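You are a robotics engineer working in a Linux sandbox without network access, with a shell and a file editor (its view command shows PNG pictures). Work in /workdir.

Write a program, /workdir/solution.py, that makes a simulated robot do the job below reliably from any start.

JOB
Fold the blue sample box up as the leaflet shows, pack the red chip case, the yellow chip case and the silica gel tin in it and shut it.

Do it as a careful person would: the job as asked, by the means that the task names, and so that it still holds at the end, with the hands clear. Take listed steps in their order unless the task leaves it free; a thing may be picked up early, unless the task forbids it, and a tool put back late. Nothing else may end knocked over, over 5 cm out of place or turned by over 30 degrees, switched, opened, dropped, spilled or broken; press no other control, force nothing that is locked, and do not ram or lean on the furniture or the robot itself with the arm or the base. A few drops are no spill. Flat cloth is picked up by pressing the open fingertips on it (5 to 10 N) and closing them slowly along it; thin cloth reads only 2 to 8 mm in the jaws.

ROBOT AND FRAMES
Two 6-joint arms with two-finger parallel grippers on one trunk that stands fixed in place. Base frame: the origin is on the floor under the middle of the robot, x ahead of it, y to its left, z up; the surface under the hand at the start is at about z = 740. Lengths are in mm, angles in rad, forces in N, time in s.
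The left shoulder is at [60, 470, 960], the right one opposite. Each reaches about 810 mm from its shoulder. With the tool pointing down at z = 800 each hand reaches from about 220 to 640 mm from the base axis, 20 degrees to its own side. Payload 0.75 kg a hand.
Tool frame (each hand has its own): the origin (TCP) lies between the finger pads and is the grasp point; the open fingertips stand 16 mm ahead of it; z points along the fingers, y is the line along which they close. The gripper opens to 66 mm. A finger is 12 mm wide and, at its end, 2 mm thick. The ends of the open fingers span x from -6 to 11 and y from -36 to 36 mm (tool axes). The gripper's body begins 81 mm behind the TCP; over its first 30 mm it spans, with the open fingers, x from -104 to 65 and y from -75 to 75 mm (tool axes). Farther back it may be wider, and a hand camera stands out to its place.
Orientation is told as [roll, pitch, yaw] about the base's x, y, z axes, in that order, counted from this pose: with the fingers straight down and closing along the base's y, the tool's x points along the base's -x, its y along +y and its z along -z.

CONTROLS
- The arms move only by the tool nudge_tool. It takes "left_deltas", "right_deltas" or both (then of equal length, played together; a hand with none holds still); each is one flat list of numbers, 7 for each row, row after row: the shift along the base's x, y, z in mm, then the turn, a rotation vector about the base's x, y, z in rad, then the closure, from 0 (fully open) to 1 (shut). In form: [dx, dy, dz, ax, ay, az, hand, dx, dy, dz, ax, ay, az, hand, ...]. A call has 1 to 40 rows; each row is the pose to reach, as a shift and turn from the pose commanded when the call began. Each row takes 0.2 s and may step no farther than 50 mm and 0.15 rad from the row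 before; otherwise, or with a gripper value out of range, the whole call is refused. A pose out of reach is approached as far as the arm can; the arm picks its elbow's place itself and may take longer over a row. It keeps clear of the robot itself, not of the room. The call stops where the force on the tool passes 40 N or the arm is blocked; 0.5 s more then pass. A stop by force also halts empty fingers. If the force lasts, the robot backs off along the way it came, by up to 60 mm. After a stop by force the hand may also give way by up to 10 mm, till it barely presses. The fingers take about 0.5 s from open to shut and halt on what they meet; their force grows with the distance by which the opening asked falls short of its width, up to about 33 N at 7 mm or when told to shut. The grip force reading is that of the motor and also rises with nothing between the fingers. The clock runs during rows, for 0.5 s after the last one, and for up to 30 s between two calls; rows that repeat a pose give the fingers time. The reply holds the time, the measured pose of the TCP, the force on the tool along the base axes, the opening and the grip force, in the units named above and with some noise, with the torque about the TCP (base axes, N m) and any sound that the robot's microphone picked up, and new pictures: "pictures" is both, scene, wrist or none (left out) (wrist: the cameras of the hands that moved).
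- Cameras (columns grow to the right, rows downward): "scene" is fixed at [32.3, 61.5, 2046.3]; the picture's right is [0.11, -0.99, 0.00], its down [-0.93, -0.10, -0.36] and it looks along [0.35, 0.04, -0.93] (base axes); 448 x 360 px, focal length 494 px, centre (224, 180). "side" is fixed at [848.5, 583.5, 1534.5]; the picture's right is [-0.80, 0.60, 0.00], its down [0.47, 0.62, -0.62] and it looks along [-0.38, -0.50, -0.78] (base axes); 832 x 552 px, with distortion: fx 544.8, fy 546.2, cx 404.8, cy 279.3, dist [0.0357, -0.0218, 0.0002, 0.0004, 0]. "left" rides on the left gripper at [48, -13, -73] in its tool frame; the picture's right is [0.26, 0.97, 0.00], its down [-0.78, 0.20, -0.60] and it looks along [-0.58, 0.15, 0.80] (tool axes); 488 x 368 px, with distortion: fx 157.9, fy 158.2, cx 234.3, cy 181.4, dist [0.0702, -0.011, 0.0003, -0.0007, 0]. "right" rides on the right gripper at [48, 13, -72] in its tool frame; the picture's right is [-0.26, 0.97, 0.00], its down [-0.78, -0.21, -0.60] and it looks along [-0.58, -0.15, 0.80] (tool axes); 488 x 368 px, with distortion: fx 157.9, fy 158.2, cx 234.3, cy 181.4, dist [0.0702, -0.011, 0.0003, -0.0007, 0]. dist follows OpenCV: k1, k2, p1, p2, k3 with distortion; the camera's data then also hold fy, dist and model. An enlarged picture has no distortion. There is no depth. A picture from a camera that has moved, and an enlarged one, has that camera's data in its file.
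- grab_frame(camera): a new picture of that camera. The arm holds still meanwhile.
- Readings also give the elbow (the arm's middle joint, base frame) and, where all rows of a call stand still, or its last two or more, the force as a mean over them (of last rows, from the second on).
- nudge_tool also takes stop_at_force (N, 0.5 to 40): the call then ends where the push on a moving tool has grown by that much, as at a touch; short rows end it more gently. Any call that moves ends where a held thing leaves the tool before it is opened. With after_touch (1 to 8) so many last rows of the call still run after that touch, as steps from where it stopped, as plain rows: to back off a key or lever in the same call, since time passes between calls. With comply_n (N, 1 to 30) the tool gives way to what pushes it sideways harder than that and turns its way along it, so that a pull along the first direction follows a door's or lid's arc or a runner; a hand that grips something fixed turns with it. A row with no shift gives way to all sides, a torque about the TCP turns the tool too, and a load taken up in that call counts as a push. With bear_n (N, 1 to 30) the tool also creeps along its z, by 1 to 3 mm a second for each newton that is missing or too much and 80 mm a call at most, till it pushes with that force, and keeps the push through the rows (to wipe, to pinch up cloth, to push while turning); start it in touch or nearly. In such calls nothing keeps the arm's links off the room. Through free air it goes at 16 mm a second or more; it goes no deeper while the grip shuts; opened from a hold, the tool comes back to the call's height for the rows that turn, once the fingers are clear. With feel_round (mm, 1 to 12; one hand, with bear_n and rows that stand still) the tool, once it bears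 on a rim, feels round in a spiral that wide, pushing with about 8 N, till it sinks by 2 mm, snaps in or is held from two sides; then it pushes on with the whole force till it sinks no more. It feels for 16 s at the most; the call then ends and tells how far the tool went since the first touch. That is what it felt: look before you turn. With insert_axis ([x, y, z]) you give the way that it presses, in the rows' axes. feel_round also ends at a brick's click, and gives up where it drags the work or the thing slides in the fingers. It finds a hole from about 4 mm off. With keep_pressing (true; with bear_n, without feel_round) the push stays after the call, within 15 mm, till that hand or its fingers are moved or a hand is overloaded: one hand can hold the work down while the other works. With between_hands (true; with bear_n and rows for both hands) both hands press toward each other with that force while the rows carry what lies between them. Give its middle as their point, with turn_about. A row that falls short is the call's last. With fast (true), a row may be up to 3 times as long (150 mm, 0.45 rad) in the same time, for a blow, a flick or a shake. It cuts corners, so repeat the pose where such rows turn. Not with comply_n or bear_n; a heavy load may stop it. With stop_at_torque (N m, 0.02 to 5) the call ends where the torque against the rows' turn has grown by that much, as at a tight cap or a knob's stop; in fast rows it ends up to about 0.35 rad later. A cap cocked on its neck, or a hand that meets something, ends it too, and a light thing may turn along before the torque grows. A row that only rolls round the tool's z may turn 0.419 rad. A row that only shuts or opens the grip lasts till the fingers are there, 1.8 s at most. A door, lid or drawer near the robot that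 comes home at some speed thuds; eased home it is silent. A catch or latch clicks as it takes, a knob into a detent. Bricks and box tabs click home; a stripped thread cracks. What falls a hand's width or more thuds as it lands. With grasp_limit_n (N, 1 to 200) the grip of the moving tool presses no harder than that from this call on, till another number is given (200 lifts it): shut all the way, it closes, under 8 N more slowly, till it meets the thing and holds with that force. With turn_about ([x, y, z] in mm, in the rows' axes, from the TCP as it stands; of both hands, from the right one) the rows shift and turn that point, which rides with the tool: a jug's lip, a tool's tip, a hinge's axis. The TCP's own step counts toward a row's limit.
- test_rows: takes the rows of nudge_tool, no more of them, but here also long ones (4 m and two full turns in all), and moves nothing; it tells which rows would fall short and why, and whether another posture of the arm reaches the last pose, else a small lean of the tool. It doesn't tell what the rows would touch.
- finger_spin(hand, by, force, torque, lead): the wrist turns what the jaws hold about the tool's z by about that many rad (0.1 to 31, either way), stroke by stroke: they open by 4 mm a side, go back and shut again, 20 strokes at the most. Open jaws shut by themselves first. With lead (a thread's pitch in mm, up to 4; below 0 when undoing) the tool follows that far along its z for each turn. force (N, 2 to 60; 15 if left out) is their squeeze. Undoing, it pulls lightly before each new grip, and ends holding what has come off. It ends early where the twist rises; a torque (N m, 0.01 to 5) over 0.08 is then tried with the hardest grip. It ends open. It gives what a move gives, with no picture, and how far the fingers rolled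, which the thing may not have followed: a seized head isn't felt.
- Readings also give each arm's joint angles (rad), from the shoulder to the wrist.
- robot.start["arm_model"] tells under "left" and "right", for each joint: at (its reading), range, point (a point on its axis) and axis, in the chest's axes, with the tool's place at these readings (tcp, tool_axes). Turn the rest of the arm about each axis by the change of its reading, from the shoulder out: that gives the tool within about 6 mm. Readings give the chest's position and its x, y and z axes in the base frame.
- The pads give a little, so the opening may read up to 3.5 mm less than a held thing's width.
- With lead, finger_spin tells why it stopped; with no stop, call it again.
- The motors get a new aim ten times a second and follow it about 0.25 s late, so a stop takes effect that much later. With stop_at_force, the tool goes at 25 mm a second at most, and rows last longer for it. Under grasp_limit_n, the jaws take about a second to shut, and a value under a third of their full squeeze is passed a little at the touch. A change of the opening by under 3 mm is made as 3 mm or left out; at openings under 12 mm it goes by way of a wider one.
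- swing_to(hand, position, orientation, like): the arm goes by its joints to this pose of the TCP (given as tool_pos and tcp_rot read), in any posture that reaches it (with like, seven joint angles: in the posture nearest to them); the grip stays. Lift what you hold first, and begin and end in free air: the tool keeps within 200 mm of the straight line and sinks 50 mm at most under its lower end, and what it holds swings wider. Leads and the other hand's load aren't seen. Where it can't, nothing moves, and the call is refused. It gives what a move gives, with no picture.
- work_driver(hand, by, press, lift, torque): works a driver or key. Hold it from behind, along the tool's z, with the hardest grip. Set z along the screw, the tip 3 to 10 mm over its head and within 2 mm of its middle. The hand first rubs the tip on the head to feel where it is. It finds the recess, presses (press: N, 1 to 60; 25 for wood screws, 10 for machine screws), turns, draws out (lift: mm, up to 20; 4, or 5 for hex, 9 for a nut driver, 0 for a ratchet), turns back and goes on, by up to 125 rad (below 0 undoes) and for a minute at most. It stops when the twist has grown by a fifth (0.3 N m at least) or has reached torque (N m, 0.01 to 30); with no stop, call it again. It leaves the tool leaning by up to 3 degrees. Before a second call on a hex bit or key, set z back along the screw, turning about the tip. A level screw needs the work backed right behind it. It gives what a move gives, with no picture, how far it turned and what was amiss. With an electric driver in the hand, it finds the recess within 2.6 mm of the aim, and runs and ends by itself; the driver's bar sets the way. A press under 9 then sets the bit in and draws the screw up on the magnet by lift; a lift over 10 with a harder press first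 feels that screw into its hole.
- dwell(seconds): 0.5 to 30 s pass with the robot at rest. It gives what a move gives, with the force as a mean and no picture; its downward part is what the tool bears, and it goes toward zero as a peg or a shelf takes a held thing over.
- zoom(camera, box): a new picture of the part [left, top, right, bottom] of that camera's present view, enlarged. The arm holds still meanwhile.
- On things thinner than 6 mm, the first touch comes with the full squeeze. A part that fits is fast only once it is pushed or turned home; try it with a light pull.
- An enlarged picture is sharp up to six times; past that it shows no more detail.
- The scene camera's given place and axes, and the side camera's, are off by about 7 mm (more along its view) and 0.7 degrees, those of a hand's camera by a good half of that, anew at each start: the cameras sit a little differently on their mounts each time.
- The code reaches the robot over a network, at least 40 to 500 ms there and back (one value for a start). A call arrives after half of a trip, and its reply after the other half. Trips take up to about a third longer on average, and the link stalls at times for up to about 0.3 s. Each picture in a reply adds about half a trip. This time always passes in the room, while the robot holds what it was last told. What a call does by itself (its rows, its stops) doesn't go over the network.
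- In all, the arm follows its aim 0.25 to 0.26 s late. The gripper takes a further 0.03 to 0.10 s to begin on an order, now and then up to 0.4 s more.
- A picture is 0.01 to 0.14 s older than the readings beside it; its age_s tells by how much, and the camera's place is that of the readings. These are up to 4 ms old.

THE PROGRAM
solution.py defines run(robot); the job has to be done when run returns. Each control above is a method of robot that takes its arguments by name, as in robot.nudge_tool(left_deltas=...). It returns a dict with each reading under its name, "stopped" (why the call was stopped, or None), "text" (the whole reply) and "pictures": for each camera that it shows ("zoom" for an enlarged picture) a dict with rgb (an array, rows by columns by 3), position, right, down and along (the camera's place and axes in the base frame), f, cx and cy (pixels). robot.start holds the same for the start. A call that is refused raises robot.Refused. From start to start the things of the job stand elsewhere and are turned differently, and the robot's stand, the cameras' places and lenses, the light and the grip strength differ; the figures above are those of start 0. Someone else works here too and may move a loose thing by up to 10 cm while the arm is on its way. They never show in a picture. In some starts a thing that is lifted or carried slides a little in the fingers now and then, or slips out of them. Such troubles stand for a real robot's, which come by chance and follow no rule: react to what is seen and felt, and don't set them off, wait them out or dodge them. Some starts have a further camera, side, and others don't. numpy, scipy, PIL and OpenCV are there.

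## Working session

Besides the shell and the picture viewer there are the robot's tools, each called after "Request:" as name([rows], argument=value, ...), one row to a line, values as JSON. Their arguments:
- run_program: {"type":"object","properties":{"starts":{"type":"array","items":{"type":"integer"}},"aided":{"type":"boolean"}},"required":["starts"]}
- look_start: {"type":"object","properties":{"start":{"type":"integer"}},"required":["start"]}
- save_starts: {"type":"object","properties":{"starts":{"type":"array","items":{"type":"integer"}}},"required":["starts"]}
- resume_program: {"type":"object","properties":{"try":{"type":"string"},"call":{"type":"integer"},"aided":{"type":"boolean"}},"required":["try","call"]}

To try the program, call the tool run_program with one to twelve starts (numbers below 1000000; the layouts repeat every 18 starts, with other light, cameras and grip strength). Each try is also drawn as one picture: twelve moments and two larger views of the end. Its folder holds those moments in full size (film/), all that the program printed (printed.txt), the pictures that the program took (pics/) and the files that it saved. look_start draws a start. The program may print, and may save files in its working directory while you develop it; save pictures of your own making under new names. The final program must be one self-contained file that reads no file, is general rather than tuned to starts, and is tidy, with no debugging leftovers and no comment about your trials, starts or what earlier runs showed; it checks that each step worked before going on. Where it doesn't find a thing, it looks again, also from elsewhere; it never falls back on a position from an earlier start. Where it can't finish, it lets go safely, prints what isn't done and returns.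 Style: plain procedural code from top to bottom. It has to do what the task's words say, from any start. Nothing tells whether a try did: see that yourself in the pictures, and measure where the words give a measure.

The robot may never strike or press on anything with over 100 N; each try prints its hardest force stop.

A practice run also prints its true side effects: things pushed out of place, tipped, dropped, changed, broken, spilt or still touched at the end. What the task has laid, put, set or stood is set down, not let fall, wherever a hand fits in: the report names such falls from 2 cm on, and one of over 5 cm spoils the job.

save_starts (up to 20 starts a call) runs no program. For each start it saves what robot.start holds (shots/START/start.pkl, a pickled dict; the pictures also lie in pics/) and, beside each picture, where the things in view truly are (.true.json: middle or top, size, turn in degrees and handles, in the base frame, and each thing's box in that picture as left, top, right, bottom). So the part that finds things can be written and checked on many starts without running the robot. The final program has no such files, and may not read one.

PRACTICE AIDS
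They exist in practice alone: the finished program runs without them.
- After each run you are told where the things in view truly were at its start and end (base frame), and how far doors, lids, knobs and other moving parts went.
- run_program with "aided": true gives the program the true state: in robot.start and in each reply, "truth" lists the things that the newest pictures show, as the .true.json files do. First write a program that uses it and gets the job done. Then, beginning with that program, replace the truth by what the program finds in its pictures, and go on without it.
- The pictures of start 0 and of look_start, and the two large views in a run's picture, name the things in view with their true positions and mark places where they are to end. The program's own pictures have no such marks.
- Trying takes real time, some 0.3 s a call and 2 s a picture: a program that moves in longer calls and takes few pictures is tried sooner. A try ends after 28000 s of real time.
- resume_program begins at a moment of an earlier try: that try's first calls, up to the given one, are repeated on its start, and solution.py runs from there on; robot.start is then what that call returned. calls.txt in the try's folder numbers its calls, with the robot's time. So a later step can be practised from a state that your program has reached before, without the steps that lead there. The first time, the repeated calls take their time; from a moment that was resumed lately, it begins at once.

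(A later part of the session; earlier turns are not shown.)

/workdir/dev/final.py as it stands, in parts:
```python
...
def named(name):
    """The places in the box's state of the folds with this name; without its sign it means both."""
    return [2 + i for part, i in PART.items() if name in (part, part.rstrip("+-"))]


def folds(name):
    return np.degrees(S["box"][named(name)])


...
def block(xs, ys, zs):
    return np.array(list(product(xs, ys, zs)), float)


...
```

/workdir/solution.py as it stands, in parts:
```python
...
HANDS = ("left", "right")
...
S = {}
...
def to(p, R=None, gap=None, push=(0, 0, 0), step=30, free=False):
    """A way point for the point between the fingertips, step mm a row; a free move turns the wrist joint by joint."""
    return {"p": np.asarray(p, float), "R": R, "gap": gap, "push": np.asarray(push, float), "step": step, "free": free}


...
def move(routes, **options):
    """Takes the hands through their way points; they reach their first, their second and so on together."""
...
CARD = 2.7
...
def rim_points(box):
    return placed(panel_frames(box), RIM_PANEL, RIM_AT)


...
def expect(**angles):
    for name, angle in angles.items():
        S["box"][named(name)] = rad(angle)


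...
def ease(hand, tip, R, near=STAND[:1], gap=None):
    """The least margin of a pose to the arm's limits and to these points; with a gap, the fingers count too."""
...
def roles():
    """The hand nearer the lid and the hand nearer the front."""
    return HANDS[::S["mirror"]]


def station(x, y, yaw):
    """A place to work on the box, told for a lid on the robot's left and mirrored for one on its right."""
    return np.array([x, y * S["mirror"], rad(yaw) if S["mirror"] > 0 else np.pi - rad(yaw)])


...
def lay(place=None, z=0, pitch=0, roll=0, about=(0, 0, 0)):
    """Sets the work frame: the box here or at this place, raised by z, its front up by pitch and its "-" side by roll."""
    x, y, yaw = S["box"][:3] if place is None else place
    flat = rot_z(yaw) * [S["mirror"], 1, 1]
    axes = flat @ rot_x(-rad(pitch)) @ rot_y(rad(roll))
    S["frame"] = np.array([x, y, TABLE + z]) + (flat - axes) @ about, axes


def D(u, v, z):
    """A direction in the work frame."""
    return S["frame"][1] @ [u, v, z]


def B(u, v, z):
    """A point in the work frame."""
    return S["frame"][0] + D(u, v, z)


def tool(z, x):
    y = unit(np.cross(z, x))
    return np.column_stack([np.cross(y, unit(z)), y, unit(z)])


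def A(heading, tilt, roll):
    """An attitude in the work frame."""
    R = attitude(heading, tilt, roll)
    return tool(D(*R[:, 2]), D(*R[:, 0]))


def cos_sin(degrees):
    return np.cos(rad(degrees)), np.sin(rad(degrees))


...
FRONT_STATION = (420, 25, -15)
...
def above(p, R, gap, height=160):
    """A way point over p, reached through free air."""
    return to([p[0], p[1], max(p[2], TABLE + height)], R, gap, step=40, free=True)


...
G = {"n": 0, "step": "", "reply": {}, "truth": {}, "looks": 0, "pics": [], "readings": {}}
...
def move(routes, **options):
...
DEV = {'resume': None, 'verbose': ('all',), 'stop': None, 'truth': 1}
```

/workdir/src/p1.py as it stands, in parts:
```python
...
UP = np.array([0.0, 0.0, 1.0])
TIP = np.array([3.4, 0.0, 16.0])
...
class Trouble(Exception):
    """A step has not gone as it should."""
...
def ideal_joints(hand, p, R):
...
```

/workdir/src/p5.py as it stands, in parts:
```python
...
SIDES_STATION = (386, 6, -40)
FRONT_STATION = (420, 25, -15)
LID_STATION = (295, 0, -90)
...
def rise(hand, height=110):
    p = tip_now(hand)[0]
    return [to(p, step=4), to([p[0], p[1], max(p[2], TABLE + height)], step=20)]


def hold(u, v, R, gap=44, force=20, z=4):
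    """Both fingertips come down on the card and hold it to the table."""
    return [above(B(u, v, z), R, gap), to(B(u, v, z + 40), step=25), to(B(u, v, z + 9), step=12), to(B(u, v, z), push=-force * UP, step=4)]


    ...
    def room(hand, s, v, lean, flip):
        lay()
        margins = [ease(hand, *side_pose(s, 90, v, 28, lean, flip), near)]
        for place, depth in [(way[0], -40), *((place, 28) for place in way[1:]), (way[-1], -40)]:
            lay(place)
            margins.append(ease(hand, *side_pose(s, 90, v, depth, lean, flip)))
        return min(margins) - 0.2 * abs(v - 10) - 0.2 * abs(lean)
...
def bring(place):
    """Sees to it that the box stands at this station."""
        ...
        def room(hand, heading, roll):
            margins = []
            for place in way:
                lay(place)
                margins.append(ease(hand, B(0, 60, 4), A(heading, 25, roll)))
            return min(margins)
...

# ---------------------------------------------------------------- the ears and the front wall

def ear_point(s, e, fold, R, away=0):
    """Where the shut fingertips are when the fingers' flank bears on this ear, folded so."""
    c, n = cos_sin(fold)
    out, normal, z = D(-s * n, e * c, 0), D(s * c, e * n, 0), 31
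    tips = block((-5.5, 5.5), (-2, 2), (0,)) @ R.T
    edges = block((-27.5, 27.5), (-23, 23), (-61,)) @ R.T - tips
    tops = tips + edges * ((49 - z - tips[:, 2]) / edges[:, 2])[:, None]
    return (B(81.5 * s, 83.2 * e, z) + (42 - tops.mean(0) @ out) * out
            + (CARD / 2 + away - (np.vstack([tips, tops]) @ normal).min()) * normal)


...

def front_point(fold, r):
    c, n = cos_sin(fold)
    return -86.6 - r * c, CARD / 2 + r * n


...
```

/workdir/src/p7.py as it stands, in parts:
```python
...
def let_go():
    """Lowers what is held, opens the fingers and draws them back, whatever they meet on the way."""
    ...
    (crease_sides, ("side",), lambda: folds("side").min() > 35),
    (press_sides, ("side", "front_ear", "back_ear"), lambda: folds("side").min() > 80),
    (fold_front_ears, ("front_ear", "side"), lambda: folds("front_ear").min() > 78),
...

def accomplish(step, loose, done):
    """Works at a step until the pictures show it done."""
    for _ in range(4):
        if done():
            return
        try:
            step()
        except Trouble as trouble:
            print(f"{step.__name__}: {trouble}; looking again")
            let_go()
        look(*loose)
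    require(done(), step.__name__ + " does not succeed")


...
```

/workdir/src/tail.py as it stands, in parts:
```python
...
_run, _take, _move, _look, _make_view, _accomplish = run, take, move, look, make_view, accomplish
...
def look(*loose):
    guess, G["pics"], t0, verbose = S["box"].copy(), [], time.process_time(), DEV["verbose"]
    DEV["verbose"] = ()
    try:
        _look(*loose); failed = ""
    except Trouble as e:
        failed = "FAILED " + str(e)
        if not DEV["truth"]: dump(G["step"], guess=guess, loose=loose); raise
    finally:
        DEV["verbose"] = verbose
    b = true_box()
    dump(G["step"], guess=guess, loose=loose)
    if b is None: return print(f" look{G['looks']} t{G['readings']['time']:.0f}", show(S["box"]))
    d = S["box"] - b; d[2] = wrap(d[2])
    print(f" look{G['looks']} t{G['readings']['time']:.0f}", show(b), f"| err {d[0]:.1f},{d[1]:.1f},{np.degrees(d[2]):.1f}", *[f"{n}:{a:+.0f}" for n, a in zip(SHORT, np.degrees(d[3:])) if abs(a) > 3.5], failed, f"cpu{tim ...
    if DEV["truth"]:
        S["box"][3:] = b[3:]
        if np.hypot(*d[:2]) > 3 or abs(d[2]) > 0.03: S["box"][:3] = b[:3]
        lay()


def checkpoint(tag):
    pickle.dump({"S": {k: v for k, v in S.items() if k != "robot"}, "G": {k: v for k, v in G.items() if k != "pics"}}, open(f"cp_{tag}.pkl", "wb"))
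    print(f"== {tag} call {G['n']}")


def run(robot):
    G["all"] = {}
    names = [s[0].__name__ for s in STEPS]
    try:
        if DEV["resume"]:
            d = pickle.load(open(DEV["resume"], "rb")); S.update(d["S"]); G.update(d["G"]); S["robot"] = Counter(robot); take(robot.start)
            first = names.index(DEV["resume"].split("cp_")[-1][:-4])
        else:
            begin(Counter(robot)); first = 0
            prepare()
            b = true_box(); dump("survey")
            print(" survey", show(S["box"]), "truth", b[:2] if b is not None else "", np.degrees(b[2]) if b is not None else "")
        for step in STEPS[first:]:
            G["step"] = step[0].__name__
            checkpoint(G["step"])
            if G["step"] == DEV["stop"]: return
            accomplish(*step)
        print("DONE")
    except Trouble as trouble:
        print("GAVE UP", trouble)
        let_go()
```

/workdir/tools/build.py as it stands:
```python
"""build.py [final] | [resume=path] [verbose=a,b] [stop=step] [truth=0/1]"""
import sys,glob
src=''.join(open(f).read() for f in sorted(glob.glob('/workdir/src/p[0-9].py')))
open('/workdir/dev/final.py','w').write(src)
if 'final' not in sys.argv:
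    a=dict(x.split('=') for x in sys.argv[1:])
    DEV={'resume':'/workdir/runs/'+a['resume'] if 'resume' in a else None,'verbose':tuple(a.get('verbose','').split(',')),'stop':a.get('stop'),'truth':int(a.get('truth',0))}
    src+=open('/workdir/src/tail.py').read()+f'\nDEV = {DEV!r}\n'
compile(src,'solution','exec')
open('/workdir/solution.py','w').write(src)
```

```bash
cd /workdir; cut -c1-220 runs/047_start0/printed.txt | head -62
```

```text
  c6 t8 | l [415,222,169] e[-2,-1,-1] F[1,-1,0] g65.9 | r [417,-79,171] e[0,-2,1] F[0,0,0] g65.9 | (434,20,-3) 
  c8 t10 | l [406,163,110] e[-1,0,0] F[0,0,-1] g65.9 | r [407,-16,111] e[0,1,1] F[0,1,-1] g65.9 | (434,20,-3) 
  c10 t15 | l [436,184,99] e[-1,0,-1] F[-1,1,-1] g65.9 | r [437,-38,100] e[0,-1,0] F[0,0,0] g65.9 | (434,20,-3) 
  c12 t20 | l [477,194,99] e[0,1,-1] F[0,0,-1] g65.9 | r [478,-49,100] e[1,-2,0] F[-3,-2,-1] g65.9 | (434,20,-3) 
  c14 t25 | l [418,223,90] e[1,0,0] F[2,-1,0] g65.9 | r [416,-76,90] e[-1,1,0] F[0,-1,-2] g65.9 | (434,20,-3) 
  c16 t29 | l [389,212,101] e[2,-1,1] F[2,-2,1] g65.9 | r [386,-66,99] e[-1,1,-1] F[2,4,-1] g65.9 | (434,20,-3) 
  c18 t34 | l [396,224,89] e[-1,0,-1] F[1,-1,-1] g65.9 | r [396,-76,90] e[-1,1,0] F[-1,0,-1] g65.9 | (434,20,-3) 
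  c20 t38 | l [406,224,80] e[-1,1,0] F[0,1,0] g65.9 | r [408,-78,81] e[1,-1,1] F[0,-2,0] g65.9 | (434,20,-3) 
  c22 t44 | l [291,349,226] e[1,-1,1] F[1,-1,0] g65.9 | r [292,-349,225] e[2,1,0] F[2,0,0] g65.9 | (434,20,-3) 
 survey (436,21,-2)  truth [434.  20.] -3.0000000000000004
== crease_sides call 23
  c26 t59 | l [-1,111,6] e[-1,1,2] F[-4,4,24] g29.7 | r [1,-76,3] e[-1,0,-1] F[0,2,9] g65.9 | (434,20,-3) 
  c28 t68 | r [2,-75,3] e[0,0,0] F[0,-1,11] g55.1 | (434,20,-3) 
  c30 t76 | l [-159,323,225] e[1,0,0] F[2,0,0] g65.9 | (434,20,-2) 
  c32 t79 | r [2,-76,24] e[0,-1,-2] F[1,0,0] g51.6 | (435,20,-2) tilt3 
  c34 t83 | r [1,-74,30] e[0,1,0] F[0,0,-1] g51.6 | (382,8,-37) tilt6 back+2
  c36 t90 | r [-1,-75,79] e[-1,0,-1] F[0,0,-1] g51.6 | l [-146,4,95] e[-2,-2,1] F[-2,0,-1] g40.0 | (383,5,-43) tilt14 
  c38 t94 | l [-107,3,81] e[-2,0,-2] F[-2,0,-2] g1.9 | (383,4,-42) tilt16 back+4 s- 4
  c40 t98 | r [95,-126,178] e[-1,1,-2] F[1,1,-1] g59.7 | (382,3,-43) tilt17 lid+4
  c42 t102 | l [-107,1,88] e[0,1,0] F[0,0,-2] g1.9 | r [150,-1,67] e[-1,-1,0] F[1,3,-2] g65.6 | (385,5,-40) tilt8 back-2 s--2
  c44 t107 | r [103,0,50] e[-3,0,4] F[0,2,1] g2.2 | (384,7,-40) tilt16 s--9 s+ 38
  c46 t112 | l [-80,0,30] e[-1,0,1] F[-2,-1,-1] g1.9 | r [81,0,30] e[2,0,1] F[0,1,-2] g1.9 | (384,6,-39) s- 94 s+ 89
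  c48 t118 | l [-130,1,78] e[0,1,-1] F[1,0,-1] g35.6 | r [131,1,77] e[1,1,-2] F[1,4,-2] g35.9 | (385,4,-41) s- 48 s+ 46
 look2 t124 (385,4,-41) s- 48 s+ 46 | err 2.0,1.3,0.3  cpu0
== press_sides call 50
  c52 t131 | l [-141,0,21] e[-1,0,-1] F[-2,1,-1] g0.0 | r [141,0,23] e[1,0,1] F[0,-1,0] g0.0 | (385,4,-41) 
  c54 t137 | l [-52,-1,24] e[-4,-1,1] F[-15,0,16] g0.0 | r [55,0,27] e[7,0,3] F[8,-3,15] g0.0 | (386,2,-41) s- 145 fe--17 be--17 s+ 144 fe+-15 be+-15
  c56 t142 | l [-128,-1,90] e[2,-1,0] F[2,-1,-1] g0.0 | r [130,-3,90] e[0,-3,0] F[1,1,0] g0.0 | (386,3,-42) s- 80 fe--6 be--6 s+ 80 fe+-5 be+-5
 look3 t147 (386,3,-42) s- 80 fe--6 be--6 s+ 80 fe+-5 be+-5 | err 2.4,0.5,0.4  cpu0
  c60 t154 | l [-141,1,23] e[-1,1,1] F[-1,0,1] g0.0 | r [140,0,22] e[0,0,0] F[3,4,-1] g0.0 | (386,3,-42) 
     STOP stopped in row 25 (left hand): the force on the tool passed its limit at 40 N (the readings are from after the stop); the commanded pose is now the measured one
press_sides: stopped in row 25 (left hand): the force on the tool passed its limit at 40 N (the readings are from after the stop); the commanded pose is now the measured one; looking again
  c63 t161 | l [-52,-1,26] e[0,0,0] F[-4,1,5] g0.0 | (386,2,-42) s- 145 fe--20 be--20 s+ 142 fe+-13 be+-14
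  c65 t163 | r [54,1,29] e[1,0,0] F[1,-2,4] g0.0 | (386,2,-42) 
  c67 t166 | l [-77,18,54] e[-1,0,-4] F[2,0,-1] g0.0 | (386,2,-42) s- 85 fe--7 be--7 fe+-11 be+-11
  c69 t168 | r [77,-19,59] e[-1,-2,-4] F[1,2,-1] g0.0 | (368,13,-45) s+ 82 fe+-5 be+-5
 look4 t173 (368,13,-45) s- 84 fe--7 be--7 s+ 82 fe+-5 be+-5 | err 2.5,0.6,-0.4  cpu0
== fold_front_ears call 71
  c73 t179 | l [-89,39,86] e[1,-1,-1] F[1,0,0] g40.0 | (368,13,-45) 
  c75 t183 | l [-84,40,23] e[0,0,-1] F[1,-1,-1] g1.9 | (368,13,-45) 
  c77 t186 | l [-64,36,27] e[0,-1,-2] F[1,0,-1] g1.9 | (417,24,-15) tilt1 s- 89
  c79 t190 | l [-80,39,93] e[1,-1,0] F[3,-2,0] g35.9 | (418,23,-15) s- 85
 look5 t194 (418,23,-15) s- 85 fe--7 be--7 s+ 82 fe+-5 be+-5 | err 1.5,0.9,0.0  cpu0
  c83 t204 | l [0,114,5] e[0,-1,1] F[-4,3,23] g45.1 | (418,23,-15) 
  c86 t216 | r [-62,-39,30] e[-5,3,-1] F[-1,-1,1] g0.0 | (423,23,-14) s- 124
  c88 t220 | r [-49,-112,108] e[0,-2,-3] F[-1,-1,-2] g0.0 | (423,23,-14) s- 85 fe- 2
  c91 t233 | r [64,-38,32] e[12,-3,1] F[3,0,1] g0.0 | (421,24,-14) s+ 130
  c93 t237 | r [45,-106,109] e[0,0,-2] F[-1,0,-1] g0.0 | (416,23,-16) 
  c95 t242 | l [2,113,108] e[1,0,-2] F[1,0,-1] g45.4 | (416,22,-16) s+ 82
 look6 t248 (416,22,-16) s- 85 fe- 2 be--8 s+ 82 be+-6 | err 6.4,0.1,0.8 s-:-4 fe-:+97 s+:+6 fe+:+92  cpu0
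  c99 t257 | l [0,115,5] e[0,0,1] F[-2,1,20] g44.8 | (416,22,-16) 
  c102 t269 | r [-60,-42,29] e[-3,0,-2] F[-2,-2,-1] g0.0 | (428,24,-12) s- 115
  c104 t273 | r [-48,-108,109] e[1,2,-2] F[1,2,-2] g0.0 | (428,23,-12) s- 85 fe- 3
  c107 t285 | r [67,-40,31] e[15,-5,0] F[0,-4,1] g0.0 | (423,24,-14) s+ 134
  c109 t290 | r [47,-106,109] e[1,0,-2] F[2,2,0] g0.0 | (414,22,-17) fe+ 3
  c111 t295 | l [-2,116,109] e[-2,0,-1] F[-4,1,-1] g44.8 | (414,22,-17) s+ 82
 look7 t300 (414,22,-17) s- 85 fe- 3 be--8 s+ 82 fe+ 3 be+-6 | err 4.8,-0.2,0.3 fe-:+95 s+:+5 fe+:+92  cpu0
  c115 t310 | l [0,114,5] e[0,-1,1] F[-1,2,22] g42.9 | (414,21,-17) 
  c118 t321 | r [-58,-41,29] e[-1,1,-2] F[0,3,-2] g0.0 | (432,23,-12) s- 110 fe- 5
  c120 t326 | r [-50,-108,108] e[-1,2,-3] F[1,1,-1] g0.0 | (432,23,-12) s- 85 fe- 8
  c123 t338 | r [51,-36,29] e[-1,-1,-2] F[-1,-1,-1] g0.0 | (432,23,-12) fe+ 5
  c125 t342 | r [46,-105,109] e[1,1,-2] F[0,1,-1] g0.0 | (432,23,-12) 
```

```bash
cd /workdir; python3 - <<'EOF'
s=open('tools/build.py').read()
s=s.replace("compile(src","    if 'extra' in a: src+=open(a['extra']).read()\ncompile(src")
open('tools/build.py','w').write(s)
EOF
cat > /tmp/x1.py <<'EOF'
def press_sides():
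    hands = list(zip(roles(), (-1, 1), (A(-36, 45, -90), A(144, 42, 90))))
    def at(s, fold, force=0, **options):
        c, n = cos_sin(fold)
        return to(B(s * (81.5 + 42 * c + 3 * n), 0, CARD / 2 + 42 * n - 3 * c), push=force * D(-s * n, 0, c), **options)
    move({h: [above(B(s * 150, 0, 0), R, 0), to(B(s * 150, 0, 70), step=25), to(B(s * 140, 0, 22), step=15)] for h, s, R in hands})
    move({h: [at(s, fold, force, step=8) for fold, force in [(40, 0), (50, 0), (60, 1), (70, 2), (80, 2), (90, 3), (100, 3), (110, 3), (120, 3.5), (130, 3.5), (140, 7)]] for h, s, _ in hands}, rest=2)
    for fold, force in ((145, 13), (147, 19), (149, 23), (150, 27)):
        G["last"] *= 0
        move({h: [at(s, fold, force, step=1)] for h, s, _ in hands}, rest=2)
        print([G["truth"][n + " side"]["now"] for n in ("left", "right")])
        move({h: [at(s, fold, force, step=12) for fold, force in ((140, 4), (125, 2), (110, 1), (95, 0), (80, 0), (70, 0))] for h, s, _ in hands})
        print([G["truth"][n + " side"]["now"] for n in ("left", "right")])
        move({h: [at(s, fold, force, step=8) for fold, force in [(80, 0), (95, 1), (110, 2), (125, 3), (138, 5)]] for h, s, _ in hands})
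    raise SystemExit
STEPS = tuple((globals()[s[0].__name__], *s[1:]) for s in STEPS)
EOF
python3 tools/build.py truth=1 verbose=all resume=047_start0/cp_press_sides.pkl extra=/tmp/x1.py; sed -i 's/    raise SystemExit/    DEV["stop"]="fold_front_ears"; S["box"][3:]=rad(85); raise KeyError/' solution.py
cat > /tmp/t.py <<'EOF'
import sys; sys.path.insert(0,'/workdir/tools'); from dry2 import *
S.update(mirror=1,box=np.zeros(17),errors={h:np.zeros(23) for h in HANDS})
S['box'][:3]=station(*FRONT_STATION); lay(); expect(side=88)
def lean(du,dv,spin): return tool(D(np.tan(rad(du)),np.tan(rad(dv)),-1),-D(*cos_sin(spin),0))
near=rim_points(S['box'])
for name,hand,s,e,holder in (('f-','right',-1,-1,('left',B(0,115,4),A(-90,30,180))),('f+','right',1,-1,('left',B(0,115,4),A(-90,30,180))),('b-','left',-1,1,('right',B(0,-122,4),A(90,30,0))),('b+','left',1,1,('right',B(0,-122,4),A(90,30,0)))):
    for phase,b,sg in (('first',-20,-s),('last',165,s)):
        c,n=cos_sin(b); p=B(s*(81.5-42*n),e*(83.2+42*c),15)
        for spin in (-90,0,90,180):
            row=[]
            for lead in (25,15,5,-5,-15):
                m=[(ease(hand,p,lean(sg*lead,-e*dv,spin),near),dv) for dv in (0,10,20,30)]
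                row.append('%d:%d@%d'%(lead,*max(m)))
            print(name,phase,spin,*row)
EOF
python3 /tmp/t.py
```

```text
f- first -90 25:-1@30 15:4@20 5:11@20 -5:22@20 -15:38@20
f- first 0 25:14@20 15:28@0 5:41@0 -5:43@10 -15:43@10
f- first 90 25:-3@0 15:13@0 5:26@0 -5:36@0 -15:43@10
f- first 180 25:-17@30 15:-8@0 5:9@0 -5:29@0 -15:42@0
f- last -90 25:36@20 15:33@20 5:25@20 -5:10@20 -15:2@30
f- last 0 25:12@10 15:27@10 5:38@10 -5:35@10 -15:34@10
f- last 90 25:30@20 15:33@10 5:33@10 -5:31@10 -15:32@0
f- last 180 25:29@20 15:36@20 5:35@10 -5:32@0 -15:21@0
f+ first -90 25:29@30 15:41@30 5:45@20 -5:34@20 -15:19@20
f+ first 0 25:28@30 15:39@30 5:44@20 -5:44@10 -15:41@10
f+ first 90 25:28@30 15:40@30 5:44@20 -5:44@10 -15:42@10
f+ first 180 25:18@20 15:26@10 5:36@10 -5:45@10 -15:41@0
f+ last -90 25:0@0 15:17@20 5:30@20 -5:28@20 -15:26@30
f+ last 0 25:31@10 15:35@20 5:33@20 -5:26@20 -15:24@30
f+ last 90 25:30@10 15:28@10 5:22@10 -5:19@20 -15:13@20
f+ last 180 25:14@0 15:27@10 5:26@20 -5:24@20 -15:18@30
b- first -90 25:14@0 15:26@0 5:43@0 -5:46@20 -15:45@20
b- first 0 25:14@0 15:26@0 5:43@0 -5:46@20 -15:45@20
b- first 90 25:14@30 15:25@0 5:43@0 -5:46@20 -15:45@20
b- first 180 25:13@0 15:25@0 5:27@0 -5:19@0 -15:15@0
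b- last -90 25:30@20 15:36@10 5:43@0 -5:41@0 -15:40@0
b- last 0 25:14@0 15:29@0 5:43@0 -5:41@0 -15:40@0
b- last 90 25:35@30 15:41@10 5:43@0 -5:41@0 -15:28@0
b- last 180 25:19@0 15:22@0 5:26@0 -5:33@0 -15:39@0
b+ first -90 25:-34@30 15:-17@30 5:4@30 -5:22@20 -15:35@20
b+ first 0 25:-35@30 15:-17@30 5:1@30 -5:21@20 -15:34@20
b+ first 90 25:-32@30 15:-17@20 5:4@30 -5:22@20 -15:35@20
b+ first 180 25:-31@30 15:-16@20 5:0@20 -5:14@0 -15:19@0
b+ last -90 25:32@0 15:29@10 5:21@20 -5:7@30 -15:-17@30
b+ last 0 25:32@0 15:33@20 5:22@30 -5:5@30 -15:-17@30
b+ last 90 25:33@0 15:34@20 5:23@30 -5:7@30 -15:-17@20
b+ last 180 25:14@0 15:24@0 5:16@10 -5:3@20 -15:-15@20
```

Request:
resume_program(try="047_start0", call=50, aided=true)

```text
start 0: the program crashed; ended at 182 s after 28 calls; force stops 0; side effects: flat box right side is still touched; flat box left side is still touched; picture: runs/048_start0/film.png
truly, at the start (base frame, mm): blue sample box middle [434.0, 20.0, 741.0], turned -3.0 degrees; red chip case middle [616.0, -199.0, 749.0], turned -67.0 degrees; blue sample box inside top [434.0, 22.0, 743.0], turned -3.0 degrees; yellow chip case middle [430.0, -234.0, 749.0], turned 151.0 degrees; silica gel tin middle [633.0, 447.0, 748.0], turned -105.0 degrees; blue sample box left front ear middle [322.0, -87.0, 741.0], turned to -0.0 degrees (shut 90.0, open 0.0); blue sample box left lid wing middle [347.0, 247.0, 741.0], turned to 0.0 degrees (shut 90.0, open 0.0); blue sample box wall top middle [428.0, -121.0, 741.0], turned to -0.0 degrees (shut 90.0, open 0.0); blue sample box inner wall middle [426.0, -149.0, 741.0], turned to -0.0 degrees (shut 90.0, open 0.0); blue sample box front wall middle [429.0, -92.0, 741.0], turned to -0.0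 degrees (shut 90.0, open 0.0); blue sample box left back ear middle [332.0, 137.0, 741.0], turned to 0.0 degrees (shut 90.0, open 0.0); blue sample box lid middle [443.0, 239.0, 741.0], turned to 0.0 degrees (shut 90.0, open 0.0); blue sample box back wall middle [439.0, 132.0, 741.0], turned to -0.0 degrees (shut 90.0, open 0.0); blue sample box left side middle [327.0, 25.0, 741.0], turned to -0.0 degrees (shut 90.0, open 0.0); blue sample box lid flap middle [448.0, 342.0, 741.0], turned to 0.0 degrees (shut 90.0, open 0.0); blue sample box right lid wing middle [540.0, 238.0, 741.0], turned to 0.0 degrees (shut 90.0, open 0.0)
truly, at the end (base frame, mm): blue sample box middle [381.0, 4.0, 741.0], turned -47.0 degrees; red chip case middle [616.0, -199.0, 749.0], turned -67.0 degrees; blue sample box inside top [382.0, 5.0, 743.0], turned -47.0 degrees; yellow chip case middle [430.0, -234.0, 749.0], turned 151.0 degrees; silica gel tin middle [633.0, 447.0, 748.0], turned -105.0 degrees; blue sample box right side middle [423.0, -41.0, 757.0], turned to 142.6 degrees (shut 90.0, open 0.0); blue sample box left side middle [339.0, 48.0, 757.0], turned to 141.8 degrees (shut 90.0, open 0.0); blue sample box left back ear middle [416.0, 128.0, 764.0], turned to -17.3 degrees (shut 90.0, open 0.0); blue sample box right back ear middle [507.0, 30.0, 765.0], turned to -20.2 degrees (shut 90.0, open 0.0); blue sample box right front ear middle [346.0, -121.0, 765.0], turned to -20.0 degrees (shut 90.0, open 0.0); blue sample box left front ear middle [254.0, -24.0, 764.0], turned to -17.0 degrees (shut 90.0, open 0.0); blue sample box back wall middle [463.0, 81.0, 741.0], turned to 0.0 degrees (shut 90.0, open 0.0); blue sample box front wall middle [299.0, -73.0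, 742.0], turned to 0.2 degrees (shut 90.0, open 0.0); blue sample box wall top middle [278.0, -93.0, 742.0], turned to -0.0 degrees (shut 90.0, open 0.0); blue sample box inner wall middle [257.0, -112.0, 742.0], turned to -0.0 degrees (shut 90.0, open 0.0); blue sample box left lid wing middle [477.0, 227.0, 742.0], turned to 0.1 degrees (shut 90.0, open 0.0)
truly, parts that move: blue sample box left front ear turns from 90 (shut) to 0 (open) degrees: -0 at the start, -34.1 to -0 on the way, -17 at the end; blue sample box left lid wing turns from 90 (shut) to 0 (open) degrees: 0 at the start, 0 to 0.1 on the way, 0.1 at the end; blue sample box wall top turns from 90 (shut) to 0 (open) degrees: -0 at the start, -0 to -0 on the way, -0 at the end; blue sample box inner wall turns from 90 (shut) to 0 (open) degrees: -0 at the start, -0 to -0 on the way, -0 at the end; blue sample box front wall turns from 90 (shut) to 0 (open) degrees: -0 at the start, -0 to 0.3 on the way, 0.2 at the end; blue sample box left back ear turns from 90 (shut) to 0 (open) degrees: 0 at the start, -34.4 to 0 on the way, -17.3 at the end; blue sample box lid turns from 90 (shut) to 0 (open) degrees: 0 at the start, 0 to 4.2 on the way, -0 at the end; blue sample box back wall turns from 90 (shut) to 0 (open) degrees: -0 at the start, -2.1 to 5.4 on the way, 0 at the end
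6] g0.0 | (385,2,-41) s- 138 fe--5 be--5 s+ 139 fe+-5 be+-5
  c56 t139 | l [-51,-2,26] e[-2,-2,-2] F[-6,-1,9] g0.0 | r [52,0,27] e[3,0,0] F[7,0,9] g0.0 | (385,2,-41) s- 144 fe--16 be--17 s+ 145 fe+-18 be+-18
[144.1, 144.7]
  c58 t143 | l [-98,0,38] e[1,0,-2] F[0,0,0] g0.0 | r [99,-1,39] e[1,-1,-1] F[-1,-1,-1] g0.0 | (386,3,-42) s- 82 fe--4 be--4 s+ 82 fe+-5 be+-5
[82.1, 82.5]
  c60 t146 | l [-54,-1,30] e[-2,-1,-2] F[-4,1,4] g0.0 | r [54,-1,31] e[1,-1,-1] F[2,-1,3] g0.0 | (385,4,-42) s- 138 fe--6 be--6 s+ 139 fe+-7 be+-7
  c62 t150 | l [-50,0,25] e[-2,0,-2] F[-8,-1,12] g0.0 | r [50,0,26] e[2,0,-1] F[9,1,11] g0.0 | (385,3,-42) s- 147 fe--24 be--24 s+ 147 fe+-24 be+-24
[147.3, 147.1]
  c64 t154 | l [-97,0,40] e[2,0,0] F[2,0,-2] g0.0 | r [99,-1,38] e[0,-1,-2] F[-1,-1,-1] g0.0 | (385,4,-43) s- 86 fe--9 be--9 s+ 86 fe+-9 be+-10
[85.8, 86.1]
  c66 t158 | l [-54,0,30] e[-2,0,-1] F[-4,-1,2] g0.0 | r [50,-1,31] e[-2,-1,0] F[2,-4,6] g0.0 | (384,4,-44) s- 140 s+ 140 fe+-11 be+-11
  c68 t162 | l [-48,0,25] e[-1,0,-1] F[-7,-2,15] g0.0 | r [46,0,25] e[-1,0,-1] F[11,2,15] g0.0 | (384,4,-44) s- 149 fe--29 be--29 s+ 150 fe+-31 be+-32
[149.2, 149.9]
  c70 t166 | l [-97,1,39] e[1,1,-1] F[1,0,-1] g0.0 | r [99,-2,40] e[0,-2,0] F[-1,-1,0] g0.0 | (384,4,-44) s- 88 fe--12 be--12 s+ 88 fe+-15 be+-15
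[87.8, 88.4]
  c72 t170 | l [-54,-1,31] e[-2,-1,-1] F[-4,0,2] g0.0 | r [50,0,30] e[-2,0,-1] F[3,2,1] g0.0 | (384,3,-44) s- 139 s+ 142 fe+-16 be+-16
  c74 t173 | l [-48,-1,24] e[-2,-1,-1] F[-14,0,20] g0.0 | r [46,0,24] e[-1,0,-1] F[11,6,16] g0.0 | (384,3,-45) s- 151 fe--34 be--34 s+ 151 fe+-37 be+-38
[150.8, 151.4]
  c76 t178 | l [-98,-1,38] e[1,-1,-2] F[1,0,-1] g0.0 | r [99,0,40] e[0,0,0] F[0,-1,0] g0.0 | (383,3,-46) s- 89 fe--17 be--17 s+ 90 fe+-20 be+-20
[89.3, 90.1]
  c78 t182 | l [-55,-1,30] e[-3,-1,-2] F[-2,-1,1] g0.0 | r [49,-3,28] e[-3,-3,-3] F[2,-3,1] g0.0 | (381,4,-47) s- 142 s+ 143
Traceback (most recent call last):
  File "solution.py", line 1380, in run
    accomplish(*step)
    ~~~~~~~~~~^^^^^^^
  File "solution.py", line 1239, in accomplish
    step()
    ~~~~^^
  File "solution.py", line 1401, in press_sides
    DEV["stop"]="fold_front_ears"; S["box"][3:]=rad(85); raise KeyError
                                                         ^^^^^^^^^^^^^^
KeyError
```

```bash
cd /workdir; python3 - <<'EOF'
s=open('src/p5.py').read()
old=s[s.index('    def at(s, fold, force=0, **options):\n        c, n = cos_sin(fold)\n        return to(B(s * (81.5 + 40'):s.index('# ---------------------------------------------------------------- the ears')]
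new='''    def at(s, fold, force=0, **options):
        c, n = cos_sin(fold)
        return to(B(s * (81.5 + 42 * c + 3 * n), 0, CARD / 2 + 42 * n - 3 * c), push=force * D(-s * n, 0, c), **options)
    move({h: [above(B(s * 150, 0, 0), R, 0), to(B(s * 150, 0, 70), step=25), to(B(s * 140, 0, 22), step=15)] for h, s, R in hands})
    stroke = [(40, 0), (50, 0), (60, 1), (70, 2), (80, 2), (90, 3), (100, 3), (110, 3), (120, 3.5), (130, 3.5), (140, 7)]
    hardest = 27 if folds("side").min() > 70 else 23
    move({h: [at(s, fold, force, step=8) for fold, force in stroke] for h, s, _ in hands}, rest=2)
    expect(side=88, front_ear=-13, back_ear=-13)
    for fold, force in ((146, 16), (149, hardest)):
        move({h: [at(s, fold, force, step=0.6)] for h, s, _ in hands}, rest=2)
    move({h: [at(s, fold, force, step=12) for fold, force in ((140, 4), (125, 2), (110, 1), (95, 0), (80, 0), (70, 0))]
          + [to(B(s * 130, 0, 90), step=20)] for h, s, _ in hands})


'''
s=s.replace(old,new)
old=s[s.index('def ear_point('):s.index('def front_point(')]
new='''def ear_pose(s, e, fold, leans, away=0):
    """The shut fingers bear low on this ear, folded so. They lean into the push, from the first lean to the last."""
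    first, last, spin = leans
    lean = np.tan(rad(first + np.clip((fold - 20) / 120, 0, 1) * np.subtract(last, first)))
    R = tool(D(*lean, -1), -D(*cos_sin(spin), 0))
    c, n = cos_sin(fold)
    out, normal, z = D(-s * n, e * c, 0), D(s * c, e * n, 0), 15
    tips = block((-5.5, 5.5), (-2, 2), (0,)) @ R.T
    edges = block((-27.5, 27.5), (-23, 23), (-61,)) @ R.T - tips
    flank = np.vstack([tips, tips + edges * ((40 - z - tips[:, 2]) / edges[:, 2])[:, None]])
    return B(81.5 * s, 83.2 * e, z) + 43 * out + (CARD / 2 + away - (flank @ normal).min()) * normal, R


def fold_ears(name, e, pusher, all_leans, holder, holding):
    """Sweeps the ears at one end in, far past square, while the other hand holds the box down."""
    move({holder: holding})
    for s, leans, now in zip((-1, 1), all_leans, folds(name)):
        if now < 78:
            first = min(now - 22, 40)
            p, R = ear_pose(s, e, first, leans, 12)
            move({pusher: [above(p, R, 0, 130), to(p + 50 * UP, step=25), to(p, step=15)]
                  + [to(*ear_pose(s, e, fold, leans), step=8) for fold in np.linspace(first + 10, 164, 16)]}, rest=2)
            S["box"][named(name)[int(s > 0)]] = rad(88)
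            move({pusher: [to(*ear_pose(s, e, fold, leans, 3), step=15) for fold in np.linspace(164, 65, 6)]
                  + [to(ear_pose(s, e, 65, leans, 3)[0] + 95 * UP, step=20)]})
    move({holder: rise(holder)})


def fold_front_ears():
    bring(FRONT_STATION)
    lid_hand, front_hand = roles()
    leans = ((19, 10), (-19, 10), 0), ((-21, 28), (22, 12), 90)
    fold_ears("front_ear", -1, front_hand, leans, lid_hand, hold(0, 115, A(-90, 30, 180)))


def fold_back_ears():
    bring(FRONT_STATION)
    lid_hand, front_hand = roles()
    leans = ((19, -4), (-22, -15), -90), ((8, -22), (22, -12), 0)
    fold_ears("back_ear", 1, lid_hand, leans, front_hand, hold(0, -122, A(90, 30, 0)))


'''
s=s.replace(old,new)
open('src/p5.py','w').write(s)
s=open('src/p7.py').read()
s=s.replace('folds("side").min() > 80','folds("side").min() > 83')
open('src/p7.py','w').write(s)
s=open('src/tail.py').read()
s=s.replace('''            G["step"] = step[0].__name__
''','''            G["step"] = step[0].__name__; G["tries"] = 0
''').replace('''    if DEV["truth"]:
        S["box"][3:]''','''    G["tries"] = G.get("tries", 0) + bool(loose)
    if DEV["truth"]:
        S["box"][3:]''').replace('''def checkpoint(tag):''','''def accomplish(step, loose, done):
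    def once():
        ok = done()
        if not ok and G["tries"] >= DEV["tries"]: raise Trouble("DEV: no more tries")
        return ok
    return _accomplish(step, loose, once)


def checkpoint(tag):''').replace('''        print("GAVE UP", trouble)
        let_go()''','''        print("GAVE UP", trouble)''')
open('src/tail.py','w').write(s)
s=open('tools/build.py').read()
s=s.replace("'truth':int(a.get('truth',0))","'truth':int(a.get('truth',0)),'tries':int(a.get('tries',9))")
open('tools/build.py','w').write(s)
EOF
python3 tools/build.py truth=1 verbose=all tries=1 resume=047_start0/cp_press_sides.pkl && python3 tools/dry2.py 0 | grep -B1 "^  "
```

```text
fold_front_ears 372
   CLOSE [1007, 995] {'r-stand': (0, 'cam', 17)}
fold_back_ears 681
   TROUBLE a place is out of the left hand's reach [58, 1014, 995, 289, 289, 279, 37]
```

```bash
cd /workdir; cat > /tmp/t.py <<'EOF'
import sys; sys.path.insert(0,'/workdir/tools'); from dry2 import *
S.update(mirror=1,box=np.zeros(17),errors={h:np.zeros(23) for h in HANDS})
S['box'][:3]=station(*FRONT_STATION); lay(); expect(side=88)
near=rim_points(S['box'])
for name,hand,s,e in (('f-','right',-1,-1),('f+','right',1,-1),('b-','left',-1,1),('b+','left',1,1)):
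    out=[]
    for spin,l0,d0,l1,d1 in product(range(-135,181,45),(20,10,0,-10),(0,10,20,30),(22,15),(5,15,25)):
        leans=((-s*l0,-e*d0),(s*l1,-e*d1),spin)
        p,R=ear_pose(s,e,-35,leans,12)
        poses=[(p+110*UP,R),(p,R)]+[ear_pose(s,e,b,leans) for b in (20,60,100,140,164)]
        m=[ease(hand,*q,near) for q in poses]
        Q=np.degrees([ideal_joints(hand,p-R@TIP,R) for p,R in poses])
        if np.abs(np.diff(Q[:,[3,5]],axis=0)).max()>120: continue
        out.append((min(min(m),26)+0.5*l0+0.5*l1-(spin%90>0)*5,leans,np.round(m)))
    out.sort(key=lambda o:-o[0])
    for o in out[:4]: print(name,*o[1:])
EOF
python3 /tmp/t.py
```

```text
f- ((-10, 0), (-22, 15), 90) [63. 31. 44. 50. 28. 33. 32.]
f- ((-10, 0), (-22, 15), 180) [65. 34. 40. 44. 40. 35. 34.]
f- ((0, 0), (-15, 5), 0) [70. 25. 42. 46. 40. 28. 24.]
f- ((0, 0), (-22, 5), 180) [71. 20. 20. 46. 38. 23. 21.]
f+ ((-10, 30), (22, 5), 0) [34. 27. 47. 34. 41. 34. 27.]
f+ ((-10, 30), (22, 15), 0) [34. 27. 47. 29. 27. 38. 38.]
f+ ((-10, 30), (22, 15), 90) [34. 27. 46. 29. 26. 34. 36.]
f+ ((-10, 30), (22, 5), 90) [34. 27. 46. 34. 36. 32. 25.]
b- ((10, 0), (-22, -15), -90) [60. 33. 37. 45. 36. 27. 32.]
b- ((10, 0), (-22, -15), 90) [40. 32. 36. 45. 36. 29. 33.]
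b- ((10, 0), (-22, -25), 90) [40. 32. 36. 45. 37. 33. 37.]
b- ((20, 0), (-22, -5), -90) [46. 20. 21. 42. 43. 20. 25.]
b+ ((10, -30), (22, -5), -135) [ 5.  4. 21. 32. 23. 20. 23.]
b+ ((10, -30), (22, -15), -135) [ 5.  4. 21. 25. 24. 26. 25.]
b+ ((10, -30), (22, -25), -135) [ 5.  4. 21. 19. 23. 21. 24.]
b+ ((10, -20), (22, -5), -135) [ 2.  6. 35. 40. 24. 20. 23.]
```

```bash
cd /workdir; cat > /tmp/t.py <<'EOF'
import sys; sys.path.insert(0,'/workdir/tools'); from dry2 import *
S.update(mirror=1,box=np.zeros(17),errors={h:np.zeros(23) for h in HANDS})
for x in (410,425):
  S['box'][:3]=station(x,0,0); lay(); expect(side=88)
  near=rim_points(S['box'])
  for name,hand,s,e in (('f-','right',-1,-1),('f+','right',1,-1)):
    out=[]
    for spin,l0,d0,l1,d1 in product(range(-90,181,90),(20,12,6,0,-10),(0,10,20,30),(22,15),(5,15,25)):
        leans=((-s*l0,-e*d0),(s*l1,-e*d1),spin)
        p,R=ear_pose(s,e,-32,leans,8)
        poses=[(p+110*UP,R),(p,R)]+[ear_pose(s,e,b,leans) for b in (20,60,100,140,164)]
        m=[ease(hand,*q,near) for q in poses]
        Q=np.degrees([ideal_joints(hand,p-R@TIP,R) for p,R in poses])
        if np.abs(np.diff(Q[:,[3,5]],axis=0)).max()>120: continue
        out.append((min(min(m),20)+0.5*l0+0.5*l1+0.01*min(m),leans,np.round(m)))
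    out.sort(key=lambda o:-o[0])
    for o in out[:3]: print(x,name,*o[1:])
EOF
python3 /tmp/t.py
```

```text
410 f- ((6, 0), (-22, 5), 90) [73. 22. 44. 46. 35. 24. 26.]
410 f- ((6, 0), (-22, 15), 90) [73. 22. 44. 47. 35. 34. 36.]
410 f- ((6, 0), (-22, 25), 90) [73. 22. 44. 47. 35. 34. 25.]
410 f+ ((0, 30), (22, 15), -90) [24. 20. 46. 31. 22. 25. 27.]
410 f+ ((0, 30), (22, 5), 90) [22. 20. 46. 34. 33. 32. 34.]
410 f+ ((0, 30), (22, 15), 90) [22. 20. 46. 32. 23. 27. 31.]
425 f- ((20, 0), (-15, 5), 0) [62. 30. 36. 39. 46. 28. 24.]
425 f- ((12, 0), (-22, 15), 90) [68. 29. 43. 45. 37. 30. 32.]
425 f- ((12, 0), (-22, 25), 90) [68. 29. 43. 45. 37. 34. 25.]
425 f+ ((10, 20), (22, 15), -90) [24. 24. 38. 26. 23. 27. 30.]
425 f+ ((10, 30), (22, 5), 90) [27. 23. 34. 24. 28. 32. 30.]
425 f+ ((10, 30), (22, 5), 0) [27. 22. 35. 24. 31. 39. 32.]
```

```bash
cd /workdir; python3 - <<'EOF'
s=open('src/p5.py').read()
old=s[s.index('def ear_pose('):s.index('def front_point(')]
new='''def ear_pose(s, e, fold, away=0):
    """The shut fingers bear low on the ear of side s at end e, folded so; they lean into the push as far as there is room."""
    first, last = np.array((6, 0) if s < 0 else (0, 30)), np.array((22 * s, 15))
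    across, along = np.tan(rad(first + np.clip((fold - 20) / 120, 0, 1) * (last - first)))
    R = tool(D(across, -e * along, -1), D(0, e, 0))
    c, n = cos_sin(fold)
    out, normal, z = D(-s * n, e * c, 0), D(s * c, e * n, 0), 15
    tips = block((-5.5, 5.5), (-2, 2), (0,)) @ R.T
    edges = block((-27.5, 27.5), (-23, 23), (-61,)) @ R.T - tips
    flank = np.vstack([tips, tips + edges * ((40 - z - tips[:, 2]) / edges[:, 2])[:, None]])
    return B(81.5 * s, 83.2 * e, z) + 43 * out + (CARD / 2 + away - (flank @ normal).min()) * normal, R


def fold_ears(name, e, pusher, holder):
    """Sweeps the ears at one end in, far past square, while the other hand holds the far end down."""
    bring(EARS_STATION)
    move({holder: hold(0, -118 * e, A(90 * e, 30, 90 - 90 * e))})
    for s, now in zip((-1, 1), folds(name)):
        if now < 78:
            first = min(now - 19, 40)
            p, R = ear_pose(s, e, first, 8)
            move({pusher: [above(p, R, 0, 120), to(p + 50 * UP, step=25), to(p, step=15)]
                  + [to(*ear_pose(s, e, fold), step=8) for fold in np.linspace(first + 10, 164, 16)]}, rest=2)
            S["box"][named(name)[int(s > 0)]] = rad(88)
            move({pusher: [to(*ear_pose(s, e, fold, 3), step=15) for fold in np.linspace(164, 65, 6)]
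                  + [to(ear_pose(s, e, 65, 3)[0] + 95 * UP, step=20)]})
    move({holder: rise(holder)})


def fold_front_ears():
    fold_ears("front_ear", -1, *roles()[::-1])


def fold_back_ears():
    fold_ears("back_ear", 1, *roles())


'''
s=s.replace(old,new).replace('FRONT_STATION = (420','EARS_STATION = (410, 0, 0)\nFRONT_STATION = (420')
open('src/p5.py','w').write(s)
EOF
python3 tools/build.py truth=1 verbose=all tries=1 resume=047_start0/cp_press_sides.pkl && python3 tools/dry2.py 0 | grep -B1 "^  "
```

```text
(no output)
```

Request:
resume_program(try="047_start0", call=50, aided=true)

```text
start 0: the program ran to its end; ended at 234 s after 39 calls; force stops 0; side effects: none; picture: runs/049_start0/film.png
truly, at the start (base frame, mm): blue sample box middle [434.0, 20.0, 741.0], turned -3.0 degrees; red chip case middle [616.0, -199.0, 749.0], turned -67.0 degrees; blue sample box inside top [434.0, 22.0, 743.0], turned -3.0 degrees; yellow chip case middle [430.0, -234.0, 749.0], turned 151.0 degrees; silica gel tin middle [633.0, 447.0, 748.0], turned -105.0 degrees; blue sample box left front ear middle [322.0, -87.0, 741.0], turned to -0.0 degrees (shut 90.0, open 0.0); blue sample box left lid wing middle [347.0, 247.0, 741.0], turned to 0.0 degrees (shut 90.0, open 0.0); blue sample box wall top middle [428.0, -121.0, 741.0], turned to -0.0 degrees (shut 90.0, open 0.0); blue sample box inner wall middle [426.0, -149.0, 741.0], turned to -0.0 degrees (shut 90.0, open 0.0); blue sample box front wall middle [429.0, -92.0, 741.0], turned to -0.0 degrees (shut 90.0, open 0.0); blue sample box left back ear middle [332.0, 137.0, 741.0], turned to 0.0 degrees (shut 90.0, open 0.0); blue sample box lid middle [443.0, 239.0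, 741.0], turned to 0.0 degrees (shut 90.0, open 0.0); blue sample box back wall middle [439.0, 132.0, 741.0], turned to -0.0 degrees (shut 90.0, open 0.0); blue sample box left side middle [327.0, 25.0, 741.0], turned to -0.0 degrees (shut 90.0, open 0.0); blue sample box lid flap middle [448.0, 342.0, 741.0], turned to 0.0 degrees (shut 90.0, open 0.0); blue sample box right lid wing middle [540.0, 238.0, 741.0], turned to 0.0 degrees (shut 90.0, open 0.0)
truly, at the end (base frame, mm): blue sample box middle [432.0, 1.0, 742.0], turned 7.0 degrees; red chip case middle [616.0, -199.0, 749.0], turned -67.0 degrees; blue sample box inside top [431.0, 3.0, 743.0], turned 7.0 degrees; yellow chip case middle [442.0, -240.0, 749.0], turned 135.0 degrees; silica gel tin middle [633.0, 447.0, 748.0], turned -105.0 degrees; blue sample box lid flap middle [394.0, 321.0, 742.0], turned to 0.0 degrees (shut 90.0, open 0.0); blue sample box left lid wing middle [309.0, 211.0, 742.0], turned to 0.1 degrees (shut 90.0, open 0.0); blue sample box lid middle [406.0, 219.0, 741.0], turned to 0.0 degrees (shut 90.0, open 0.0); blue sample box left front ear middle [364.0, -120.0, 767.0], turned to 1.8 degrees (shut 90.0, open 0.0); blue sample box left back ear middle [330.0, 101.0, 767.0], turned to -14.3 degrees (shut 90.0, open 0.0); blue sample box right lid wing middle [501.0, 234.0, 742.0], turned to 0.2 degrees (shut 90.0, open 0.0); blue sample box inner wall middle [452.0, -167.0, 742.0], turned to 1.3 degrees (shut 90.0, open 0.0); blue sample box wall top middle [448.0, -139.0, 742.0], turned to 0.2 degrees (shut 90.0, open 0.0); blue sample box back wall middle [418.0, 113.0, 741.0], turned to -0.0 degrees (shut 90.0, open 0.0); blue sample box front wall middle [445.0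, -110.0, 742.0], turned to 0.1 degrees (shut 90.0, open 0.0); blue sample box right back ear middle [506.0, 122.0, 767.0], turned to -12.0 degrees (shut 90.0, open 0.0)
truly, parts that move: blue sample box left front ear turns from 90 (shut) to 0 (open) degrees: -0 at the start, -32.7 to 3 on the way, 1.8 at the end; blue sample box left lid wing turns from 90 (shut) to 0 (open) degrees: 0 at the start, 0 to 0.1 on the way, 0.1 at the end; blue sample box wall top turns from 90 (shut) to 0 (open) degrees: -0 at the start, -0 to 0.2 on the way, 0.2 at the end; blue sample box inner wall turns from 90 (shut) to 0 (open) degrees: -0 at the start, -0 to 1.3 on the way, 1.3 at the end; blue sample box front wall turns from 90 (shut) to 0 (open) degrees: -0 at the start, -0 to 0.2 on the way, 0.1 at the end; blue sample box left back ear turns from 90 (shut) to 0 (open) degrees: 0 at the start, -33 to 0 on the way, -14.3 at the end; blue sample box lid turns from 90 (shut) to 0 (open) degrees: 0 at the start, 0 to 0.2 on the way, 0 at the end; blue sample box back wall turns from 90 (shut) to 0 (open) degrees: -0 at the start, -0 to 0.2 on the way, -0 at the end
== press_sides call 50
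  c52 t130 | l [-141,0,22] e[-1,0,0] F[0,0,1] g0.0 | r [141,0,24] e[1,0,2] F[0,-2,0] g0.0 | (385,4,-41) 
  c54 t136 | l [-54,-2,29] e[-3,-2,-1] F[-7,1,5] g0.0 | r [55,-1,31] e[4,-1,0] F[6,-2,6] g0.0 | (385,2,-41) s- 138 fe--5 be--5 s+ 139 fe+-5 be+-5
  c56 t140 | l [-50,-2,25] e[-2,-2,-2] F[-11,0,8] g0.0 | r [51,0,26] e[3,0,-1] F[9,6,9] g0.0 | (385,2,-41) s- 146 fe--22 be--22 s+ 147 fe+-24 be+-24
  c58 t143 | l [-49,-2,23] e[-2,-2,-3] F[-8,-2,15] g0.0 | r [50,0,24] e[3,0,-2] F[10,4,13] g0.0 | (385,2,-41) s- 150 fe--33 be--33 s+ 150 fe+-34 be+-34
  c60 t148 | l [-131,-1,89] e[-1,-1,-1] F[1,0,-2] g0.0 | r [130,-2,88] e[0,-2,-2] F[-1,-2,-1] g0.0 | (385,4,-42) s- 88 fe--14 be--14 s+ 88 fe+-16 be+-17
 look3 t154 (385,4,-42) s- 88 fe--14 be--14 s+ 88 fe+-16 be+-17 | err 1.8,0.9,-0.3  cpu0
== fold_front_ears call 62
  c64 t160 | l [-85,40,87] e[0,0,0] F[0,0,0] g40.2 | (385,4,-42) 
  c66 t164 | l [-82,41,24] e[0,1,-1] F[3,0,0] g1.9 | (385,4,-42) 
  c68 t167 | l [-68,-12,28] e[-1,1,-1] F[-3,1,-1] g1.9 | (408,0,0) tilt1 s- 89
  c70 t171 | l [-82,41,91] e[0,1,-2] F[0,0,-2] g35.9 | (409,-1,0) 
 look4 t175 (409,-1,0) s- 88 fe--14 be--14 s+ 88 fe+-16 be+-17 | err 1.8,0.4,0.3  cpu0
  c75 t186 | l [-1,119,5] e[-1,1,1] F[-6,5,25] g45.4 | (409,-2,0) 
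  c78 t199 | r [-66,-43,17] e[-1,0,2] F[-3,-2,0] g0.0 | (435,4,8) s- 109
  c80 t204 | r [-53,-121,110] e[-1,-2,0] F[-1,-2,-1] g0.0 | (435,4,8) s- 88 fe- 2
  c83 t218 | r [65,-43,15] e[0,0,0] F[1,0,0] g0.0 | (431,2,7) fe+ 8 be+-12
  c85 t223 | r [47,-114,110] e[-1,0,0] F[1,1,-1] g0.0 | (431,2,7) 
  c87 t227 | l [7,124,108] e[0,1,-2] F[-1,0,-1] g45.6 | (432,1,7) 
 look5 t234 (432,1,7) s- 88 fe- 2 be--14 s+ 88 fe+ 8 be+-12 | err 2.3,1.0,-0.0 fe-:+86 fe+:+92 be+:-4  cpu0
GAVE UP DEV: no more tries
```

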